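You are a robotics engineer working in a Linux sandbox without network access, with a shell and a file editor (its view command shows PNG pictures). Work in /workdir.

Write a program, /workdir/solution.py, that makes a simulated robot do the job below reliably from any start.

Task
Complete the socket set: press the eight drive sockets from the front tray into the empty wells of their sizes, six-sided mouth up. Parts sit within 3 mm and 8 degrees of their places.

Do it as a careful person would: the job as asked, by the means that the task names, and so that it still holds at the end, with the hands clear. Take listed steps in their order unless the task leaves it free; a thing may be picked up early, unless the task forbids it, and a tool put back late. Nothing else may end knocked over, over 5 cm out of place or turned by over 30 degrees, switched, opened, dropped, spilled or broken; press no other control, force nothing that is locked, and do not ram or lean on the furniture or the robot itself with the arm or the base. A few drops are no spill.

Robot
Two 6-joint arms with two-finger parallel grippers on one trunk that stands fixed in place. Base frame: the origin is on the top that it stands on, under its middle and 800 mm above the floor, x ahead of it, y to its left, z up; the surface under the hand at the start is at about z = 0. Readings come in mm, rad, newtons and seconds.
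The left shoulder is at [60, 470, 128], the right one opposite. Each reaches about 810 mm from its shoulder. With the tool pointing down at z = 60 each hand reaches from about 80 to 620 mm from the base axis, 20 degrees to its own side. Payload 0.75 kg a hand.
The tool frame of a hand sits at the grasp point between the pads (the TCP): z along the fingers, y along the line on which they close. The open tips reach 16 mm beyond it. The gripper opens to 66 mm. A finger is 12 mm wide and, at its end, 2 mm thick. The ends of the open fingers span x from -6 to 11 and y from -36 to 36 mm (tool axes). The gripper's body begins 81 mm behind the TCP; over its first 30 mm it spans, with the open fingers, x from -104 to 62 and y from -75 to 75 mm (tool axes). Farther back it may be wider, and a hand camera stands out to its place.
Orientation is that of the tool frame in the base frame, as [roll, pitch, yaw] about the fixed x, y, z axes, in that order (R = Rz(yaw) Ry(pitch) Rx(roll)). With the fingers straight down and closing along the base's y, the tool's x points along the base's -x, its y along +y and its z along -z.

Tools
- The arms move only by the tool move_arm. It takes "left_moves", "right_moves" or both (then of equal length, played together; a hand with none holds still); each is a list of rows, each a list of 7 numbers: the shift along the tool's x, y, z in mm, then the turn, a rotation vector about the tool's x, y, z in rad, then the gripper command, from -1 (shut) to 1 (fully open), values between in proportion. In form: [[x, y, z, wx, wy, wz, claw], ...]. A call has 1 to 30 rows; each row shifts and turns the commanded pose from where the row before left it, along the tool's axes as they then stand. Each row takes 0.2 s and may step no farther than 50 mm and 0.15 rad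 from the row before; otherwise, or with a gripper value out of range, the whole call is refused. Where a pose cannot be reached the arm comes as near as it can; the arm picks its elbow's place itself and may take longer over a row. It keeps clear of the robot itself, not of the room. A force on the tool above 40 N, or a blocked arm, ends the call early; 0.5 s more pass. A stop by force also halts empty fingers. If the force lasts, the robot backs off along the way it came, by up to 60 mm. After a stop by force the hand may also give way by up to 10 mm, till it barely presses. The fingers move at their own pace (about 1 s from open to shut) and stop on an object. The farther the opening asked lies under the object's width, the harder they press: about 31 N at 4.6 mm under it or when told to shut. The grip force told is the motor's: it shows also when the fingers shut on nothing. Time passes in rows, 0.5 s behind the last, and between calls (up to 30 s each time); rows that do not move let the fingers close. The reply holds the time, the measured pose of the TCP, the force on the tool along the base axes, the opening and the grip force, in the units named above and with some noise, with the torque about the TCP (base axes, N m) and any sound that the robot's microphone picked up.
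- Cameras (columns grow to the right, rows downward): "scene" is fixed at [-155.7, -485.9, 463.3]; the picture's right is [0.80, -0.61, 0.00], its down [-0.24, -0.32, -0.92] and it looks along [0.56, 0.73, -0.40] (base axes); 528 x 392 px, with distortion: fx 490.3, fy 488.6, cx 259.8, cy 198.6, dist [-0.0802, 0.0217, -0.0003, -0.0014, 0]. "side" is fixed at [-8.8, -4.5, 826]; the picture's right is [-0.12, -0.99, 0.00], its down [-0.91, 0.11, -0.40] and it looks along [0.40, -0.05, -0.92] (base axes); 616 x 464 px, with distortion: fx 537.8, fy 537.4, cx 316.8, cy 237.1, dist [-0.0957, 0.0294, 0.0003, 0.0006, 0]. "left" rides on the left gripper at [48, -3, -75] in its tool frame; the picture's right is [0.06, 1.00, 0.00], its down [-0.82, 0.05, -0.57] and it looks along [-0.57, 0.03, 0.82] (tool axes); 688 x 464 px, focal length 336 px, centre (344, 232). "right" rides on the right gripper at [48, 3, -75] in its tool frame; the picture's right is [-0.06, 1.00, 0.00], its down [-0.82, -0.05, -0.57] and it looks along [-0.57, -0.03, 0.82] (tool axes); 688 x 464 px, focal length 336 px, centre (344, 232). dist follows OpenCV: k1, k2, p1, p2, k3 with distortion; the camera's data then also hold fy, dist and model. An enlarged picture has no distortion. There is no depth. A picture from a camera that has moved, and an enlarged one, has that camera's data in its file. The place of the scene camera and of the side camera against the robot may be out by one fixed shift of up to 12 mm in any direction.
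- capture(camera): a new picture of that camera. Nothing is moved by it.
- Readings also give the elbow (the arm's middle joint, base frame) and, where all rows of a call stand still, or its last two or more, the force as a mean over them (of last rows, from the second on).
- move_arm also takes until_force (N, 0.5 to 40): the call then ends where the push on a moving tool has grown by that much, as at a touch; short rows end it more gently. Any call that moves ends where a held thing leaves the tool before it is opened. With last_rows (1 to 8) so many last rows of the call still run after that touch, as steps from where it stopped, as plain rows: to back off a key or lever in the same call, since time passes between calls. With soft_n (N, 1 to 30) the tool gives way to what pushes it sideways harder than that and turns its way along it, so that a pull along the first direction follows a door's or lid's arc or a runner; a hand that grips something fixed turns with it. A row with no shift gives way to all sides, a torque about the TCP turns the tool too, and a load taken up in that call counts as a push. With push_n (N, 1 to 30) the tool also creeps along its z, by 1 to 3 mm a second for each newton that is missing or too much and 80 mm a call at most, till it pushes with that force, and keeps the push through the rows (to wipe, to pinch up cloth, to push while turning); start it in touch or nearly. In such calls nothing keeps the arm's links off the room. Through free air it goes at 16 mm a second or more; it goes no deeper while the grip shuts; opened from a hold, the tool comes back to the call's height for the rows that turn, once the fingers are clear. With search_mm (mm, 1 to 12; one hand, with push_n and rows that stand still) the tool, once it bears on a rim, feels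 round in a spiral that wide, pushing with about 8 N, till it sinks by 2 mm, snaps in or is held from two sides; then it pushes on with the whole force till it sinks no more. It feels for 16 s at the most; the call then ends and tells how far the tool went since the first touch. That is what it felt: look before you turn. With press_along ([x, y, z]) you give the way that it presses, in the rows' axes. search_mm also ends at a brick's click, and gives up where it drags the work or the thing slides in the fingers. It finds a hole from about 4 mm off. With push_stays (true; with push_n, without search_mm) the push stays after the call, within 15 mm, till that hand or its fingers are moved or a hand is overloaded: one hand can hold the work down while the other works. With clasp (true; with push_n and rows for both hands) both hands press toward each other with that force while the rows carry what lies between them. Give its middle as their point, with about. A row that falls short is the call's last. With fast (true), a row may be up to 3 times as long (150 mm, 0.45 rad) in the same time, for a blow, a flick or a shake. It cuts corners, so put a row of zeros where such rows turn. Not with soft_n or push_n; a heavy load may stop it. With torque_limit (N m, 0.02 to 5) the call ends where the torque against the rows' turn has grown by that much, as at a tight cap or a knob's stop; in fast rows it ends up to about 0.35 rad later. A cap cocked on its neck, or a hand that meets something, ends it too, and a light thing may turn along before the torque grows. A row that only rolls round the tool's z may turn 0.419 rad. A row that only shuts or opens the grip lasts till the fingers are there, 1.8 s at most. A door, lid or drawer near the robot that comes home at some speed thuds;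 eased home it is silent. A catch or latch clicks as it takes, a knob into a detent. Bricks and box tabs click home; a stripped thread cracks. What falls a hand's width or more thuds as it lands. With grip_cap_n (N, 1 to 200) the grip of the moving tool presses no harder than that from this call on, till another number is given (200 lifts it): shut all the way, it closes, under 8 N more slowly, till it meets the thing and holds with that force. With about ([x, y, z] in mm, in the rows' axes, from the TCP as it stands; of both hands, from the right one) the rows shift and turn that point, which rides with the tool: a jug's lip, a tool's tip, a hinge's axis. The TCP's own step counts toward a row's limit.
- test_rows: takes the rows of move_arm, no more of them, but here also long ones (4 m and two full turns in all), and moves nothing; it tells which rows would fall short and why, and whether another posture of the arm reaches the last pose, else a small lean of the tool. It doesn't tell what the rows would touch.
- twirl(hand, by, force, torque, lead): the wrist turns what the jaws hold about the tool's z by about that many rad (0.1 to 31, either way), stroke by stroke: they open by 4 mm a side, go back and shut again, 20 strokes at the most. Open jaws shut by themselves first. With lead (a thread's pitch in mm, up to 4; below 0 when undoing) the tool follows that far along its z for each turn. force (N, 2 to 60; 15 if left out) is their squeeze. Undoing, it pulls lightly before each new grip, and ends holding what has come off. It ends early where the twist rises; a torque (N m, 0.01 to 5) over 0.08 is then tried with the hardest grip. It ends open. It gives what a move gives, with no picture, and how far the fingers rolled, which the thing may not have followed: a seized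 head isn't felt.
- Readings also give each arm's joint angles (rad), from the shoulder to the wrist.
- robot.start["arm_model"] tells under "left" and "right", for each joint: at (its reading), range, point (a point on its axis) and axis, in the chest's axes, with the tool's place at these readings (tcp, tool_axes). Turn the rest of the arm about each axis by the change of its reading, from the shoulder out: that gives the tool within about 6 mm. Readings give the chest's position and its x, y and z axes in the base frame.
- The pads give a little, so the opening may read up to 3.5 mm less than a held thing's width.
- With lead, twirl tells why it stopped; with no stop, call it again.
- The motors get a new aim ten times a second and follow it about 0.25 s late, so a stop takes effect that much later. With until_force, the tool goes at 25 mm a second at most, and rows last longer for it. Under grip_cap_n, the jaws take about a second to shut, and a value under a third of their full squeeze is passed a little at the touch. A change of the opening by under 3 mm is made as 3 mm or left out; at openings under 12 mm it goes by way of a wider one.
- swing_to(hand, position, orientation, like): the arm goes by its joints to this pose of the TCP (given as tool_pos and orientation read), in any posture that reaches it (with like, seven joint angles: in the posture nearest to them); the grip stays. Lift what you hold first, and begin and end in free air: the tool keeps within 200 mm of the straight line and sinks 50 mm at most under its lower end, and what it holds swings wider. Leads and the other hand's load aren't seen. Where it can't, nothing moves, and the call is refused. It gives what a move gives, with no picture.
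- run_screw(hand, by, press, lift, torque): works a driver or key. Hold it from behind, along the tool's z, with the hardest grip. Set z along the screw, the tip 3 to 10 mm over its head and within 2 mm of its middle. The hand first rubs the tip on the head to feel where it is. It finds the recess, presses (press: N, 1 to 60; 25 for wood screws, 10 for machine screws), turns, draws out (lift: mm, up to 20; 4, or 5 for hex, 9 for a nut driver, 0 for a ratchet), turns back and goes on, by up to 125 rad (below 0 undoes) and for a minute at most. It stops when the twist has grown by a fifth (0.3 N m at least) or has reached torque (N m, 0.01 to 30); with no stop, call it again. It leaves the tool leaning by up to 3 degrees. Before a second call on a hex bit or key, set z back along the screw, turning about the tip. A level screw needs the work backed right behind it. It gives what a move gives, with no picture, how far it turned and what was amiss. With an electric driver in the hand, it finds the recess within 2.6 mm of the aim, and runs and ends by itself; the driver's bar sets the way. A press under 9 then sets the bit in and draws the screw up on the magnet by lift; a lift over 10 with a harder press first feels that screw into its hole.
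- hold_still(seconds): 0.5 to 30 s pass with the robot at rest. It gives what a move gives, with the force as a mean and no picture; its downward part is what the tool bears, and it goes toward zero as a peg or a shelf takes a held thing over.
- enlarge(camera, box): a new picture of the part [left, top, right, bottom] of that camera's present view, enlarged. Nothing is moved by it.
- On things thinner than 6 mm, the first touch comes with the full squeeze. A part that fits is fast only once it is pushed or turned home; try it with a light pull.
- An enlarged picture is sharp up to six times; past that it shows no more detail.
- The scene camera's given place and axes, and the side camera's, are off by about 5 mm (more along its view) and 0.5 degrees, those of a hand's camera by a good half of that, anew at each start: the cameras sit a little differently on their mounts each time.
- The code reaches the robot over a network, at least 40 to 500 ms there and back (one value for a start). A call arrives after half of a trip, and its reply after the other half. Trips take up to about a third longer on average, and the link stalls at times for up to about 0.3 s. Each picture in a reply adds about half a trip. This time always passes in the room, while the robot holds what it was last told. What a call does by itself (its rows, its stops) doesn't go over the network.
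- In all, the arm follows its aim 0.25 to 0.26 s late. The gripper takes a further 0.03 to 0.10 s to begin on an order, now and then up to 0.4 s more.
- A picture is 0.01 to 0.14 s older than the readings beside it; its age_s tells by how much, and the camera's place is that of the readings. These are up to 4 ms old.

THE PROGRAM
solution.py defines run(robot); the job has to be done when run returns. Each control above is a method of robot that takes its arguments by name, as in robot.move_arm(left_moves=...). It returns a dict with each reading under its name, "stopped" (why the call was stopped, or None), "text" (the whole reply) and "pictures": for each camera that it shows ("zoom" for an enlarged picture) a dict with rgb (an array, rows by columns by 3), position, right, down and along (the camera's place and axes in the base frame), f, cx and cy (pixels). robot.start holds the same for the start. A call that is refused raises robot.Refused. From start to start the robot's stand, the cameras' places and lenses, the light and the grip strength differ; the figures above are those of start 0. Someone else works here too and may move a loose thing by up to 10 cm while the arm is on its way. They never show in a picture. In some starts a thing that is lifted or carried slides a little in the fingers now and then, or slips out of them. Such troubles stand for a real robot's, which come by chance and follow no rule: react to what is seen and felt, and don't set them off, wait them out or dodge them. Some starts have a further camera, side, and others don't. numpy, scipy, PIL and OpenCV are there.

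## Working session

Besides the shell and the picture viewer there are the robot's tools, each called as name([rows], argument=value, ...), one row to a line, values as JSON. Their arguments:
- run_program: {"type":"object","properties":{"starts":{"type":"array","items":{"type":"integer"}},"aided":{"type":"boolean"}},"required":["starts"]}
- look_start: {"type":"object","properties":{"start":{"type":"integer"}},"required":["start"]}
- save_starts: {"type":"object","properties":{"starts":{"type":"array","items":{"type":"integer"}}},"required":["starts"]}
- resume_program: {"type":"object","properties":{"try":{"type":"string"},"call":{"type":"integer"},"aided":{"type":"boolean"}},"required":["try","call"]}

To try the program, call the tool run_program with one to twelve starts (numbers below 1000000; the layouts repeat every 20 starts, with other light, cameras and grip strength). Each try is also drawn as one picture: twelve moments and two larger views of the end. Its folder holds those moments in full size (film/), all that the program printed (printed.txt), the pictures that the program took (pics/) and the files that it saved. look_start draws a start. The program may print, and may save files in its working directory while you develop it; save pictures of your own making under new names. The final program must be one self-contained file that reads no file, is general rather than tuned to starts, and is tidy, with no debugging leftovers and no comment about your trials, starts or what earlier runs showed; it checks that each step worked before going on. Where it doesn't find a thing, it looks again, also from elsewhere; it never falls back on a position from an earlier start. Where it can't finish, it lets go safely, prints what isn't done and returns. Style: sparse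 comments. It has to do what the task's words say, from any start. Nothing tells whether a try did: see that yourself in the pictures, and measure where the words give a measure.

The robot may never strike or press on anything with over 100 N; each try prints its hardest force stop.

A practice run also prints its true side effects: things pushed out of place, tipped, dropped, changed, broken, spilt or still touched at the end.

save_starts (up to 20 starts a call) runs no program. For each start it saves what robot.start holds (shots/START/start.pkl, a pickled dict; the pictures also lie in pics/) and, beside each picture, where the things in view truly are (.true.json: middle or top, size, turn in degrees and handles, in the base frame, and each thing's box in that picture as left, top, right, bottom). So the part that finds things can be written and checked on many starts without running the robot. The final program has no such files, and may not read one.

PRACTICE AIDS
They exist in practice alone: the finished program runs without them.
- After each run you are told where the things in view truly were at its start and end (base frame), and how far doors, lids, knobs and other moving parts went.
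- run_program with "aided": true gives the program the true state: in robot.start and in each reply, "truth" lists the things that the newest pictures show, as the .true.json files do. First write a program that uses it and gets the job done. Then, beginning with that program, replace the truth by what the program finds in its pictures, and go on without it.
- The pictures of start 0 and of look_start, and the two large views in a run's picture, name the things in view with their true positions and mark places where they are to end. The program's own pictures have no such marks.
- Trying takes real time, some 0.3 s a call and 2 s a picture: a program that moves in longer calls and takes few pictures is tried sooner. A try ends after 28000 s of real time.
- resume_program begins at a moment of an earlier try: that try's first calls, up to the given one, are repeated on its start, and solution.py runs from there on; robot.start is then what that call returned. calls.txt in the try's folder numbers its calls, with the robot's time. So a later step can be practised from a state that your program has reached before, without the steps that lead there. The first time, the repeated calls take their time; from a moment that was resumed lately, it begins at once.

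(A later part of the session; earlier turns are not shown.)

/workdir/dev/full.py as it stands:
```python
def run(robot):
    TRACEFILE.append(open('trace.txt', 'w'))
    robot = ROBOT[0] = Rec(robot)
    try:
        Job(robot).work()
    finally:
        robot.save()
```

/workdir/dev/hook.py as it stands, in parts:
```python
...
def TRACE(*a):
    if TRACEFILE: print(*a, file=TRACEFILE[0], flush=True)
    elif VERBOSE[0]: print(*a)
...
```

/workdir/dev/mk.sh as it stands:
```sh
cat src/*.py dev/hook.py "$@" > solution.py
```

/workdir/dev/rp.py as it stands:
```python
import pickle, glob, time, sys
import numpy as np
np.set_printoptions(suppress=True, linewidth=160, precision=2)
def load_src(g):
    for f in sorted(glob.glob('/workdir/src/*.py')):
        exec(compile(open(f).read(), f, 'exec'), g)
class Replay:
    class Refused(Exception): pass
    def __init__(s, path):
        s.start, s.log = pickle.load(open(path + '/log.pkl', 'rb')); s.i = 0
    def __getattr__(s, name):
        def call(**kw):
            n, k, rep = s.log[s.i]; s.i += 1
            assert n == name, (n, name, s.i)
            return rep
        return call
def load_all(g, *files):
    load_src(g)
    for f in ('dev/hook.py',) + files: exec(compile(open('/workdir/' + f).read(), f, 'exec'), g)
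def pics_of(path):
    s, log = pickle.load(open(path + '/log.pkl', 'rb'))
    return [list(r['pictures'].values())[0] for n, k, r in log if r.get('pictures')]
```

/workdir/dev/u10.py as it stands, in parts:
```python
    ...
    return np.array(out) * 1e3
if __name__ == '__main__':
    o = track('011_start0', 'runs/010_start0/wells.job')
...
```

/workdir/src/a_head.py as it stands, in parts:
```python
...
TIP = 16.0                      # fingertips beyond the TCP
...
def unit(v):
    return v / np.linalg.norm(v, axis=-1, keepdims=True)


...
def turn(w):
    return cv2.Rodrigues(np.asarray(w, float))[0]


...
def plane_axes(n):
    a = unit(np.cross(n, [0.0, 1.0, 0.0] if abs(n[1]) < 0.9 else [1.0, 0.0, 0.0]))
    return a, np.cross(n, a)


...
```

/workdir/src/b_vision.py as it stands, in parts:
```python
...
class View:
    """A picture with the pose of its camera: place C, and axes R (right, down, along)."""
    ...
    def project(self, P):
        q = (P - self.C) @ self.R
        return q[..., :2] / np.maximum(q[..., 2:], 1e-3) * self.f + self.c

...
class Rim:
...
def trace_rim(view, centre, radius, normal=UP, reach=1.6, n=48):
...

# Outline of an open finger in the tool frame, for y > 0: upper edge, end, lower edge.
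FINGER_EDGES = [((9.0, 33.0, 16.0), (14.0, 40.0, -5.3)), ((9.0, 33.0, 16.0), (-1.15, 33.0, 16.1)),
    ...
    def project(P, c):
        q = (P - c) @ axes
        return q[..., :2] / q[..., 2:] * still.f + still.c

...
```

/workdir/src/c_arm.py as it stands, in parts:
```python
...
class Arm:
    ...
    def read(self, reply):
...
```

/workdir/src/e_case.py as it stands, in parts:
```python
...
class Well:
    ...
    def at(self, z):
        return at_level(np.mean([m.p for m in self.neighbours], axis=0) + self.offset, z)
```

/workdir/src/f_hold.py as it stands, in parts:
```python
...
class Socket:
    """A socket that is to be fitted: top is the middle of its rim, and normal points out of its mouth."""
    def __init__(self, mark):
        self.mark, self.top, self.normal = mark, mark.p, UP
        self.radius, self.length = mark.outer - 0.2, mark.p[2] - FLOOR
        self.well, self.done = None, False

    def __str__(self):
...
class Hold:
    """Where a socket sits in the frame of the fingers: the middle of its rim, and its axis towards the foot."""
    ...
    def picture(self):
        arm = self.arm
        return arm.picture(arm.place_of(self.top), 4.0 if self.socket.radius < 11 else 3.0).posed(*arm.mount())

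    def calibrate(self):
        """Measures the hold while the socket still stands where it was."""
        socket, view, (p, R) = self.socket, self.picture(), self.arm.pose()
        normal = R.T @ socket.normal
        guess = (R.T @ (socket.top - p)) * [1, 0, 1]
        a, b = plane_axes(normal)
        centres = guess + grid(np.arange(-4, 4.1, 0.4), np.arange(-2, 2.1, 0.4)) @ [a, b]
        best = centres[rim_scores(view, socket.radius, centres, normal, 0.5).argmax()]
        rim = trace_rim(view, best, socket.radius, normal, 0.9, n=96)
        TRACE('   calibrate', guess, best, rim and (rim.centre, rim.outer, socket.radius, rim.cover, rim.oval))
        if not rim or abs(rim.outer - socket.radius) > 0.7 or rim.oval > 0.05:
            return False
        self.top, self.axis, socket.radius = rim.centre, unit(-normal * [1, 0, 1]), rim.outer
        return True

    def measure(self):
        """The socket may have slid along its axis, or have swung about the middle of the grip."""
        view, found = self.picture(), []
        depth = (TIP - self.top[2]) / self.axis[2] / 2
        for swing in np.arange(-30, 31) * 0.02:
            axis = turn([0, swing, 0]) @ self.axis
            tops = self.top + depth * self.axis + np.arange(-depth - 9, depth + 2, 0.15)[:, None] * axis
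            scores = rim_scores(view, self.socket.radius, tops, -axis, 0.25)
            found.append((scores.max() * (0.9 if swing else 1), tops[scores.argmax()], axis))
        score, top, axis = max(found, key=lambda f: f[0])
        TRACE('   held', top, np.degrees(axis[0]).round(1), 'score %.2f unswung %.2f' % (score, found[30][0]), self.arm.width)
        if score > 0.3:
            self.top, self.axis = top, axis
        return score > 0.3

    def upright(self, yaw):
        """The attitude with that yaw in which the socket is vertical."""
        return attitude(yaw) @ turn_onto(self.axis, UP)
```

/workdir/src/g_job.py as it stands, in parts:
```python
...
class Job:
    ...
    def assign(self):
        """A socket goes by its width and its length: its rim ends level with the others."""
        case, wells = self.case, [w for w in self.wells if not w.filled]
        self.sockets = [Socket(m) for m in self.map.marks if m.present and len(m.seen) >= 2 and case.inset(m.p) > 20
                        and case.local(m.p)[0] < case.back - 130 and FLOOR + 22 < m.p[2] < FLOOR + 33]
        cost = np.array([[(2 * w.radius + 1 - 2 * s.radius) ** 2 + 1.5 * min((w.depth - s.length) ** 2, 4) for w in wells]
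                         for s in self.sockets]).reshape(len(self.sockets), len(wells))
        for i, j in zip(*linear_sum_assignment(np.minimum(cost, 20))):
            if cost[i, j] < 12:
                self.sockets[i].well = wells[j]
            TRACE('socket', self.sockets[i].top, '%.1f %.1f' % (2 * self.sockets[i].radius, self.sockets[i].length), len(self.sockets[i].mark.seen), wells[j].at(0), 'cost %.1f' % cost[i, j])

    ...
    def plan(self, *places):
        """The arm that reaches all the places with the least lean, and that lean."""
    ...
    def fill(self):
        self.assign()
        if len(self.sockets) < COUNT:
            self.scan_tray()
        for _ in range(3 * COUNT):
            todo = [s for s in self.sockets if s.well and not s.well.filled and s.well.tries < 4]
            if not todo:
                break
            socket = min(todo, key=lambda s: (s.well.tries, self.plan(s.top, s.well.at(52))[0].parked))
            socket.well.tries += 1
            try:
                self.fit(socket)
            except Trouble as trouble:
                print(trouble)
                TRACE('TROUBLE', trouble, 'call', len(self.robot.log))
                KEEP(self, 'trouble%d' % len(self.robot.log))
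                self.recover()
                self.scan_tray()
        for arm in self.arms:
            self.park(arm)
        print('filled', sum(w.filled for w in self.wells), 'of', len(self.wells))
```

```bash
cd /workdir && cat > dev/w5.py <<'EOF'
from rp import *
g = globals(); load_all(g)
D = pickle.load(open('dev/h1.pkl', 'rb'))
def mkview(d):
    v = View.__new__(View); v.gray = d['rgb'].astype(np.float32).mean(2); v.cache = {}; v.f, v.c, v.C, v.R = d['f'], d['c'], d['C'], d['R']; return v
def slopes_of(view, sigma):
    im = cv2.GaussianBlur(np.log(view.gray + 25), (0, 0), sigma)
    return [g * sigma for g in np.gradient(im)[::-1]]
def edge_scores(view, grads, radius, centres, normal, g0=0.06):
    a, b = plane_axes(normal)
    ang = np.arange(48) * np.pi / 24
    dirs = np.cos(ang)[:, None] * a + np.sin(ang)[:, None] * b
    uv = view.project(centres[:, None] + radius * dirs)
    t = unit(np.roll(uv, 1, 1) - np.roll(uv, -1, 1))
    gx, gy = (map_coordinates(g, [uv[..., 1], uv[..., 0]], order=1) for g in grads)
    e = np.abs(gx * t[..., 1] - gy * t[..., 0]) - 2 * np.abs(gx * t[..., 0] + gy * t[..., 1])
    return np.tanh(np.maximum(e, 0) / g0).mean(1)
def measure(d, sigma=0.15, wall=None):
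    view = mkview(d); top0, axis0, radius = d['before']
    grads = slopes_of(view, sigma * view.f / 90)
    depth = (TIP - top0[2]) / axis0[2] / 2; found = []
    for swing in np.arange(-30, 31) * 0.02:
        axis = turn([0, swing, 0]) @ axis0
        tops = top0 + depth * axis0 + np.arange(-depth - 9, depth + 2, 0.15)[:, None] * axis
        s = edge_scores(view, grads, radius, tops, -axis)
        if wall: s = (s + edge_scores(view, grads, radius - wall, tops, -axis)) / 2
        found.append((s.max() * (0.93 if swing else 1), tops[s.argmax()], axis))
    return max(found, key=lambda f: f[0]), found[30]
if __name__ == '__main__':
  for i, d in enumerate(D):
    if d['kind'] == 'c':
        v = mkview(d); rim = trace_rim(v, d['after'][0], d['after'][2], -d['after'][1], 0.9, n=96); wall = rim.wall if rim else None
        continue
    (s, top, ax), un = measure(d); (s2, top2, ax2), un2 = measure(d, wall=wall)
    b, a = d['before'], d['after']
    sw = lambda x: np.degrees(x[0] - b[1][0])
    tilt = lambda x: np.degrees(np.arccos(-(d['pose'][1] @ x)[2]))
    print(i, d['run'][-1], d['call'], 'r %.1f w %.1f' % (b[2], wall), 'old', d['ok'], '%.1f %.1f' % (a[0][2] - b[0][2], sw(a[1])), '| new %.2f %.1f %.1f' % (s, top[2] - b[0][2], sw(ax)), '| two %.2f %.1f %.1f' % (s2, top2[2] - b[0][2], sw(ax2)), '| tilt %.0f' % tilt(ax2), d['truth'] and d['truth'][1])
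EOF
time python dev/w5.py
```

```text
1 1 88 r 6.8 w 1.3 old True -0.1 0.0 | new 1.00 0.0 0.0 | two 1.00 0.0 0.0 | tilt 4 4
2 1 102 r 6.8 w 1.3 old True 0.3 0.0 | new 0.97 0.3 0.0 | two 0.99 0.3 0.0 | tilt 5 5
4 1 129 r 12.3 w 1.4 old True -0.1 0.0 | new 0.89 0.3 0.0 | two 0.81 0.0 0.0 | tilt 6 6
5 1 145 r 12.3 w 1.4 old True -0.3 -6.7 | new 0.85 -0.4 -3.3 | two 0.71 -0.4 -3.3 | tilt 6 6
6 1 154 r 12.3 w 1.4 old False 0.0 0.0 | new 0.77 1.8 0.0 | two 0.61 1.6 0.0 | tilt 6 6
7 1 156 r 12.3 w 1.4 old True 1.6 0.0 | new 0.90 1.6 0.0 | two 0.83 1.5 0.0 | tilt 3 1
9 1 189 r 11.3 w 1.4 old True 2.2 0.0 | new 0.85 2.7 0.0 | two 0.72 2.7 0.0 | tilt 6 6
10 1 204 r 11.3 w 1.4 old True 0.0 0.0 | new 0.75 0.3 5.7 | two 0.61 0.4 0.0 | tilt 5 5
12 1 234 r 7.0 w 1.2 old True -0.3 0.0 | new 0.90 -0.1 0.0 | two 0.95 -0.1 0.0 | tilt 4 4
13 1 249 r 7.0 w 1.2 old True 0.0 0.0 | new 0.92 0.1 0.0 | two 0.96 0.1 0.0 | tilt 5 5
15 1 276 r 14.2 w 1.6 old True -0.2 -1.1 | new 0.77 -0.4 0.0 | two 0.68 -0.3 0.0 | tilt 6 6
16 1 291 r 14.2 w 1.6 old True 0.0 0.0 | new 0.80 0.0 0.0 | two 0.64 -0.1 0.0 | tilt 5 5
19 1 352 r 9.6 w 1.4 old True -0.4 -2.3 | new 0.88 0.4 0.0 | two 0.72 -0.1 0.0 | tilt 7 7
20 1 368 r 9.6 w 1.4 old True -0.1 0.0 | new 0.88 0.9 5.7 | two 0.73 0.0 0.0 | tilt 5 5
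22 1 397 r 5.8 w 1.0 old True -0.4 0.0 | new 0.95 -0.4 0.0 | two 0.90 -0.4 0.0 | tilt 3 3
24 1 445 r 12.3 w 1.4 old True -2.0 -4.6 | new 0.87 0.7 0.0 | two 0.73 0.0 0.0 | tilt 6 6
25 1 461 r 12.3 w 1.4 old True 1.7 3.4 | new 0.83 2.3 4.6 | two 0.64 1.7 3.4 | tilt 5 5
27 1 494 r 5.6 w 1.0 old True -0.1 0.0 | new 0.96 0.1 0.0 | two 0.98 0.1 0.0 | tilt 3 4
28 1 509 r 5.6 w 1.0 old True -0.1 0.0 | new 0.90 -0.3 0.0 | two 0.95 -0.1 0.0 | tilt 5 6
30 2 86 r 9.6 w 1.4 old True 0.0 -1.1 | new 0.89 0.7 0.0 | two 0.61 -0.4 0.0 | tilt 7 7
31 2 104 r 9.6 w 1.4 old True 0.0 0.0 | new 0.83 0.7 0.0 | two 0.69 0.1 0.0 | tilt 5 5
33 2 134 r 6.9 w 1.3 old True -0.1 0.0 | new 0.94 0.0 0.0 | two 0.97 0.0 0.0 | tilt 5 5
34 2 149 r 6.9 w 1.3 old True 0.1 0.0 | new 0.88 0.1 0.0 | two 0.94 0.1 0.0 | tilt 5 5
37 2 206 r 7.1 w 1.2 old True 0.9 0.0 | new 0.83 0.9 0.0 | two 0.91 0.9 0.0 | tilt 4 4
38 2 221 r 7.1 w 1.2 old True 0.0 0.0 | new 0.93 0.1 0.0 | two 0.92 0.0 0.0 | tilt 5 5
40 2 249 r 11.3 w 1.6 old True -0.5 -2.3 | new 0.84 0.1 0.0 | two 0.68 -0.1 0.0 | tilt 7 7
41 2 265 r 11.3 w 1.6 old True 0.0 0.0 | new 0.83 0.6 2.3 | two 0.67 0.1 0.0 | tilt 6 6
43 2 293 r 9.0 w 1.6 old True -0.1 0.0 | new 0.79 0.1 0.0 | two 0.67 -0.3 0.0 | tilt 7 7
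44 2 313 r 9.0 w 1.6 old True -0.3 -2.3 | new 0.84 0.6 0.0 | two 0.64 -0.1 0.0 | tilt 5 5
46 2 343 r 14.0 w 1.5 old False 0.0 0.0 | new 0.60 0.8 3.4 | two 0.57 -0.1 0.0 | tilt 7 7
47 2 345 r 14.0 w 1.5 old True 3.6 0.0 | new 0.94 3.3 0.0 | two 0.82 3.4 0.0 | tilt 3 2
49 2 394 r 5.6 w 1.1 old True 0.1 0.0 | new 0.79 0.1 0.0 | two 0.89 0.1 0.0 | tilt 3 3
50 2 410 r 5.6 w 1.1 old True -0.4 -3.3 | new 0.87 0.0 0.0 | two 0.93 0.0 0.0 | tilt 5 6
52 2 439 r 14.2 w 1.6 old False 0.0 0.0 | new 0.66 0.8 4.5 | two 0.57 -0.1 0.0 | tilt 7 6
53 2 441 r 14.2 w 1.6 old True -0.1 1.1 | new 0.85 -0.4 0.0 | two 0.76 -0.3 0.0 | tilt 3 4
55 2 490 r 14.2 w 1.6 old True -0.2 -1.1 | new 0.69 0.7 5.6 | two 0.53 0.0 0.0 | tilt 8 6
56 2 504 r 14.2 w 1.6 old True -0.1 0.0 | new 0.72 0.8 5.6 | two 0.58 -0.1 0.0 | tilt 6 5
58 3 84 r 12.4 w 1.4 old True -0.1 0.0 | new 0.71 -0.1 0.0 | two 0.60 0.1 0.0 | tilt 6 7
59 3 97 r 12.4 w 1.4 old True 0.1 -3.4 | new 0.75 0.6 0.0 | two 0.56 0.3 -2.3 | tilt 5 6
61 3 129 r 5.7 w 1.0 old True 0.1 0.0 | new 0.69 1.0 4.3 | two 0.78 0.1 0.0 | tilt 3 4
62 3 145 r 5.7 w 1.0 old True -3.9 -16.8 | new 0.75 -3.7 -16.8 | two 0.64 0.0 0.0 | tilt 5 6
63 3 153 r 5.7 w 1.0 old True 3.1 14.6 | new 0.86 3.3 14.6 | two 0.88 3.3 16.8 | tilt 16 15
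64 3 167 r 5.7 w 1.0 old True 0.0 0.0 | new 0.91 0.3 0.0 | two 0.91 -0.1 0.0 | tilt 15 17
65 3 176 r 5.7 w 1.0 old True 0.0 0.0 | new 0.76 0.0 0.0 | two 0.80 0.0 0.0 | tilt 3 3
66 3 193 r 5.7 w 1.0 old True 0.0 0.0 | new 0.79 0.0 0.0 | two 0.61 -0.1 0.0 | tilt 6 6
68 3 220 r 14.2 w 1.7 old True 0.0 0.0 | new 0.74 0.8 2.2 | two 0.80 0.0 0.0 | tilt 6 6
69 3 233 r 14.2 w 1.7 old True 0.0 0.0 | new 0.68 0.0 0.0 | two 0.73 0.0 0.0 | tilt 4 5
71 3 267 r 6.8 w 1.3 old True 0.1 0.0 | new 0.90 0.1 0.0 | two 0.95 0.1 0.0 | tilt 5 5
72 3 282 r 6.8 w 1.3 old True 0.0 0.0 | new 0.86 -0.3 -3.4 | two 0.91 0.0 0.0 | tilt 6 6
74 3 310 r 9.5 w 1.3 old True -0.3 -2.3 | new 0.87 0.1 0.0 | two 0.72 0.1 0.0 | tilt 6 7
75 3 324 r 9.5 w 1.3 old True -0.1 5.7 | new 0.77 -0.1 8.0 | two 0.74 0.0 8.0 | tilt 7 7
76 3 330 r 9.5 w 1.3 old True -1.2 -3.4 | new 0.78 -0.3 -2.3 | two 0.64 -0.1 0.0 | tilt 6 7
77 3 349 r 9.5 w 1.3 old True 0.8 10.3 | new 0.80 0.6 11.4 | two 0.79 0.7 11.4 | tilt 12 12
78 3 357 r 9.5 w 1.3 old True -0.1 0.0 | new 0.83 -0.1 0.0 | two 0.76 -0.1 0.0 | tilt 5 6
79 3 376 r 9.5 w 1.3 old True -0.1 0.0 | new 0.87 -0.1 0.0 | two 0.84 0.0 0.0 | tilt 4 4
81 3 406 r 7.0 w 1.5 old True -0.1 0.0 | new 0.85 0.0 0.0 | two 0.85 -0.1 0.0 | tilt 4 4
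82 3 422 r 7.0 w 1.5 old True -0.3 0.0 | new 0.90 -0.1 0.0 | two 0.91 -0.3 0.0 | tilt 5 6
84 3 451 r 8.9 w 1.3 old True -0.3 0.0 | new 0.90 0.3 0.0 | two 0.68 -0.1 0.0 | tilt 6 6
85 3 466 r 8.9 w 1.3 old True -0.1 0.0 | new 0.81 0.4 0.0 | two 0.68 -0.1 0.0 | tilt 5 5
87 3 496 r 11.2 w 1.8 old False 0.0 0.0 | new 0.71 0.0 0.0 | two 0.55 0.0 0.0 | tilt 6 6
88 3 498 r 11.2 w 1.8 old True 0.3 0.0 | new 0.87 0.3 0.0 | two 0.65 -0.1 0.0 | tilt 3 3
90 3 547 r 11.3 w 1.9 old False 0.0 0.0 | new 0.71 0.0 0.0 | two 0.48 0.0 0.0 | tilt 6 6
91 3 549 r 11.3 w 1.9 old True 0.0 0.0 | new 0.84 0.0 0.0 | two 0.61 -0.3 -1.1 | tilt 4 3
93 3 598 r 11.2 w 1.9 old False 0.0 0.0 | new 0.71 -0.1 1.1 | two 0.52 -0.4 0.0 | tilt 6 7
94 3 600 r 11.2 w 1.9 old True 0.0 0.0 | new 0.82 0.1 0.0 | two 0.57 -0.3 -1.1 | tilt 4 3
96 3 649 r 11.3 w 1.9 old False 0.0 0.0 | new 0.72 0.1 0.0 | two 0.50 -0.6 -2.2 | tilt 7 7
97 3 651 r 11.3 w 1.9 old True 0.0 0.0 | new 0.82 0.1 0.0 | two 0.58 -0.3 0.0 | tilt 3 3
99 4 88 r 6.9 w 1.3 old True 0.0 0.0 | new 0.91 0.1 0.0 | two 0.95 0.0 0.0 | tilt 4 4
100 4 104 r 6.9 w 1.3 old True -0.1 0.0 | new 0.92 0.0 0.0 | two 0.95 0.0 0.0 | tilt 5 5
102 4 134 r 9.6 w 1.3 old True -0.1 -2.3 | new 0.91 0.6 0.0 | two 0.69 0.0 0.0 | tilt 7 7
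103 4 150 r 9.6 w 1.3 old True 0.0 0.0 | new 0.84 0.7 0.0 | two 0.69 0.1 0.0 | tilt 5 5
105 4 178 r 5.7 w 1.0 old True -0.1 0.0 | new 0.94 0.1 0.0 | two 0.88 0.0 0.0 | tilt 5 5
107 4 225 r 12.3 w 1.5 old True -0.1 0.0 | new 0.81 0.1 -1.1 | two 0.72 -0.1 0.0 | tilt 6 6
108 4 243 r 12.3 w 1.5 old True 0.1 5.4 | new 0.71 -0.0 3.3 | two 0.60 -0.2 3.3 | tilt 6 7
110 4 275 r 11.3 w 1.9 old True -0.1 0.0 | new 0.94 0.1 0.0 | two 0.54 0.1 0.0 | tilt 6 6
111 4 292 r 11.3 w 1.9 old True -0.1 0.0 | new 0.80 -0.1 0.0 | two 0.51 -0.6 -1.1 | tilt 5 5
113 4 323 r 7.0 w 1.1 old True -0.1 0.0 | new 0.91 0.0 0.0 | two 0.95 -0.1 0.0 | tilt 4 0
114 4 339 r 7.0 w 1.1 old True 0.0 0.0 | new 0.91 0.0 0.0 | two 0.93 -0.1 0.0 | tilt 5 0
116 4 368 r 8.9 w 1.3 old True 1.5 4.6 | new 0.87 0.3 0.0 | two 0.65 0.1 0.0 | tilt 7 7
117 4 383 r 8.9 w 1.3 old True -2.3 -6.9 | new 0.72 -1.4 -4.6 | two 0.65 -1.6 0.0 | tilt 6 5
119 4 411 r 14.2 w 1.9 old True -0.3 -1.1 | new 0.66 0.7 3.3 | two 0.47 -0.4 0.0 | tilt 6 6
120 4 426 r 14.2 w 1.9 old True -0.4 -4.5 | new 0.79 0.1 -3.4 | two 0.58 1.5 0.0 | tilt 5 6
122 4 453 r 5.7 w 1.0 old True -0.1 0.0 | new 0.99 0.0 0.0 | two 0.98 -0.1 0.0 | tilt 4 4
124 4 501 r 5.6 w 1.0 old True 0.3 0.0 | new 0.86 -0.1 -4.6 | two 0.92 0.3 0.0 | tilt 3 0
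125 4 517 r 5.6 w 1.0 old True -1.3 -5.7 | new 0.83 -1.2 -5.7 | two 0.86 -0.9 -4.6 | tilt 7 0
real	0m59.854s
user	0m59.044s
sys	0m0.612s
```

```bash
cd /workdir && python - <<'EOF'
p='src/b_vision.py'; s=open(p).read()
s=s.replace('''# Outline of an open finger''','''def image_slopes(view, sigma):
    image = cv2.GaussianBlur(np.log(view.gray + 25), (0, 0), sigma)
    return [g * sigma for g in np.gradient(image)[::-1]]


def edge_strength(slopes, uv, along):
    """From 0 to 1: how clearly the picture has an edge, bright on either side, at these pixels and that way."""
    t = unit(along)
    gx, gy = (map_coordinates(g, [uv[..., 1], uv[..., 0]], order=1) for g in slopes)
    edge = np.abs(gx * t[..., 1] - gy * t[..., 0]) - 2 * np.abs(gx * t[..., 0] + gy * t[..., 1])
    return np.tanh(np.maximum(edge, 0) / 0.06)


def circle_scores(view, slopes, radius, centres, normal):
    ang = np.arange(48) * np.pi / 24
    uv = view.project(centres[..., None, :] + radius * np.column_stack([np.cos(ang), np.sin(ang)]) @ plane_axes(normal))
    return edge_strength(slopes, uv, np.roll(uv, 1, -2) - np.roll(uv, -1, -2)).mean(-1)


# Outline of an open finger''')
open(p,'w').write(s)

p='src/f_hold.py'; s=open(p).read()
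s=s.replace('''        self.top, self.axis, socket.radius = rim.centre, unit(-normal * [1, 0, 1]), rim.outer
''','''        self.top, self.axis, socket.radius = rim.centre, unit(-normal * [1, 0, 1]), rim.outer
        slopes = image_slopes(view, view.f / 600)
        socket.bore = max(rim.outer - np.arange(0.7, 2.0, 0.05), key=lambda r: circle_scores(view, slopes, r, self.top, normal))
''')
old=s[s.index("        view, found = self.picture(), []"):s.index("    def upright")]
new='''        view, found, socket = self.picture(), [], self.socket
        slopes = image_slopes(view, view.f / 600)
        depth = (TIP - self.top[2]) / self.axis[2] / 2
        for swing in np.arange(-30, 31) * 0.02:
            axis = turn([0, swing, 0]) @ self.axis
            tops = self.top + depth * self.axis + np.arange(-depth - 9, depth + 2, 0.15)[:, None] * axis
            scores = sum(circle_scores(view, slopes, r, tops, axis) for r in (socket.radius, socket.bore)) / 2
            found.append((scores.max() * (0.93 if swing else 1), tops[scores.argmax()], axis))
        score, top, axis = max(found, key=lambda f: f[0])
        TRACE('   held', top, np.degrees(axis[0]).round(1), 'score %.2f unswung %.2f' % (score, found[30][0]), self.arm.width)
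        if score > 0.4:
            self.top, self.axis = top, axis
        return score > 0.4

'''
s=s.replace(old,new)
s=s.replace("        self.well, self.done = None, False\n","        self.bore, self.well = self.radius - 1.2, None\n")
open(p,'w').write(s)

p='src/g_job.py'; s=open(p).read()
s=s.replace('''            socket = min(todo, key=lambda s: (s.well.tries, self.plan(s.top, s.well.at(52))[0].parked))
''','''            plans = {s: self.plan(s.top, s.well.at(52)) for s in todo}
            socket = min(todo, key=lambda s: (s.well.tries, plans[s][1] > 0.45, plans[s][0].parked))
''')
open(p,'w').write(s)
EOF
cat > dev/w6.py <<'EOF'
from rp import *
import w5
from w5 import *
for i, d in enumerate(D):
    v = mkview(d); sl = image_slopes(v, v.f / 600)
    if d['kind'] == 'c':
        top, ax, r = d['after']
        bore = max(r - np.arange(0.7, 2.0, 0.05), key=lambda x: circle_scores(v, sl, x, top, ax)); continue
    class A: width = 0
    s = Socket.__new__(Socket); s.radius, s.bore, s.length = d['before'][2], bore, d['length']
    h = Hold(A, s, d['before'][0], d['before'][1]); h.picture = lambda: v
    out = []
    w5.g['TRACE'] = lambda *a: out.append(a)
    h.measure()
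    t = np.degrees(np.arccos(-(d['pose'][1] @ h.axis)[2]))
    print('%d w%.2f %s %.0f/%s' % (i, s.radius - bore, out[0][3][6:10], t, d['truth'] and d['truth'][1]), end=' | ')
EOF
python dev/w6.py; sh dev/mk.sh dev/full.py
```

```text
1 w1.25 1.00 4/4 | 2 w1.25 0.99 5/5 | 4 w1.40 0.81 6/6 | 5 w1.40 0.71 6/6 | 6 w1.40 0.61 6/6 | 7 w1.40 0.83 1/1 | 9 w1.45 0.72 6/6 | 10 w1.45 0.60 5/5 | 12 w1.20 0.95 4/4 | 13 w1.20 0.96 5/5 | 15 w1.55 0.67 6/6 | 16 w1.55 0.63 5/5 | 19 w1.35 0.72 7/7 | 20 w1.35 0.73 5/5 | 22 w1.20 0.98 3/3 | 24 w1.50 0.68 6/6 | 25 w1.50 0.66 5/5 | 27 w1.00 0.98 3/4 | 28 w1.00 0.95 5/6 | 30 w1.35 0.63 7/7 | 31 w1.35 0.70 5/5 | 33 w1.40 0.97 5/5 | 34 w1.40 0.94 5/5 | 37 w1.15 0.90 4/4 | 38 w1.15 0.89 5/5 | 40 w1.55 0.69 7/7 | 41 w1.55 0.68 6/6 | 43 w1.50 0.68 7/7 | 44 w1.50 0.66 5/5 | 46 w1.30 0.56 7/7 | 47 w1.30 0.79 2/2 | 49 w0.95 0.89 3/3 | 50 w0.95 0.92 5/6 | 52 w1.60 0.56 7/6 | 53 w1.60 0.76 3/4 | 55 w1.60 0.53 8/6 | 56 w1.60 0.59 6/5 | 58 w1.50 0.62 6/7 | 59 w1.50 0.54 6/6 | 61 w0.95 0.74 3/4 | 62 w0.95 0.57 5/6 | 63 w0.95 0.88 16/15 | 64 w0.95 0.89 15/17 | 65 w0.95 0.76 3/3 | 66 w0.95 0.56 6/6 | 68 w1.60 0.82 6/6 | 69 w1.60 0.74 4/5 | 71 w1.20 0.95 5/5 | 72 w1.20 0.91 6/6 | 74 w1.25 0.71 6/7 | 75 w1.25 0.76 7/7 | 76 w1.25 0.62 7/7 | 77 w1.25 0.80 12/12 | 78 w1.25 0.76 5/6 | 79 w1.25 0.84 4/4 | 81 w1.20 0.90 4/4 | 82 w1.20 0.89 5/6 | 84 w1.50 0.66 6/6 | 85 w1.50 0.69 5/5 | 87 w1.55 0.64 6/6 | 88 w1.55 0.73 3/3 | 90 w1.50 0.61 6/6 | 91 w1.50 0.74 3/3 | 93 w1.50 0.60 6/7 | 94 w1.50 0.70 3/3 | 96 w1.50 0.65 7/7 | 97 w1.50 0.73 3/3 | 99 w1.30 0.95 4/4 | 100 w1.30 0.96 5/5 | 102 w1.25 0.70 7/7 | 103 w1.25 0.72 6/5 | 105 w0.95 0.85 5/5 | 107 w1.40 0.75 6/6 | 108 w1.40 0.61 6/7 | 110 w1.50 0.71 6/6 | 111 w1.50 0.74 5/5 | 113 w1.20 0.94 4/0 | 114 w1.20 0.92 5/0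 | 116 w1.40 0.68 7/7 | 117 w1.40 0.63 5/5 | 119 w1.60 0.58 6/6 | 120 w1.60 0.66 6/6 | 122 w1.00 0.98 4/4 | 124 w0.95 0.92 3/0 | 125 w0.95 0.86 7/0 | 
```

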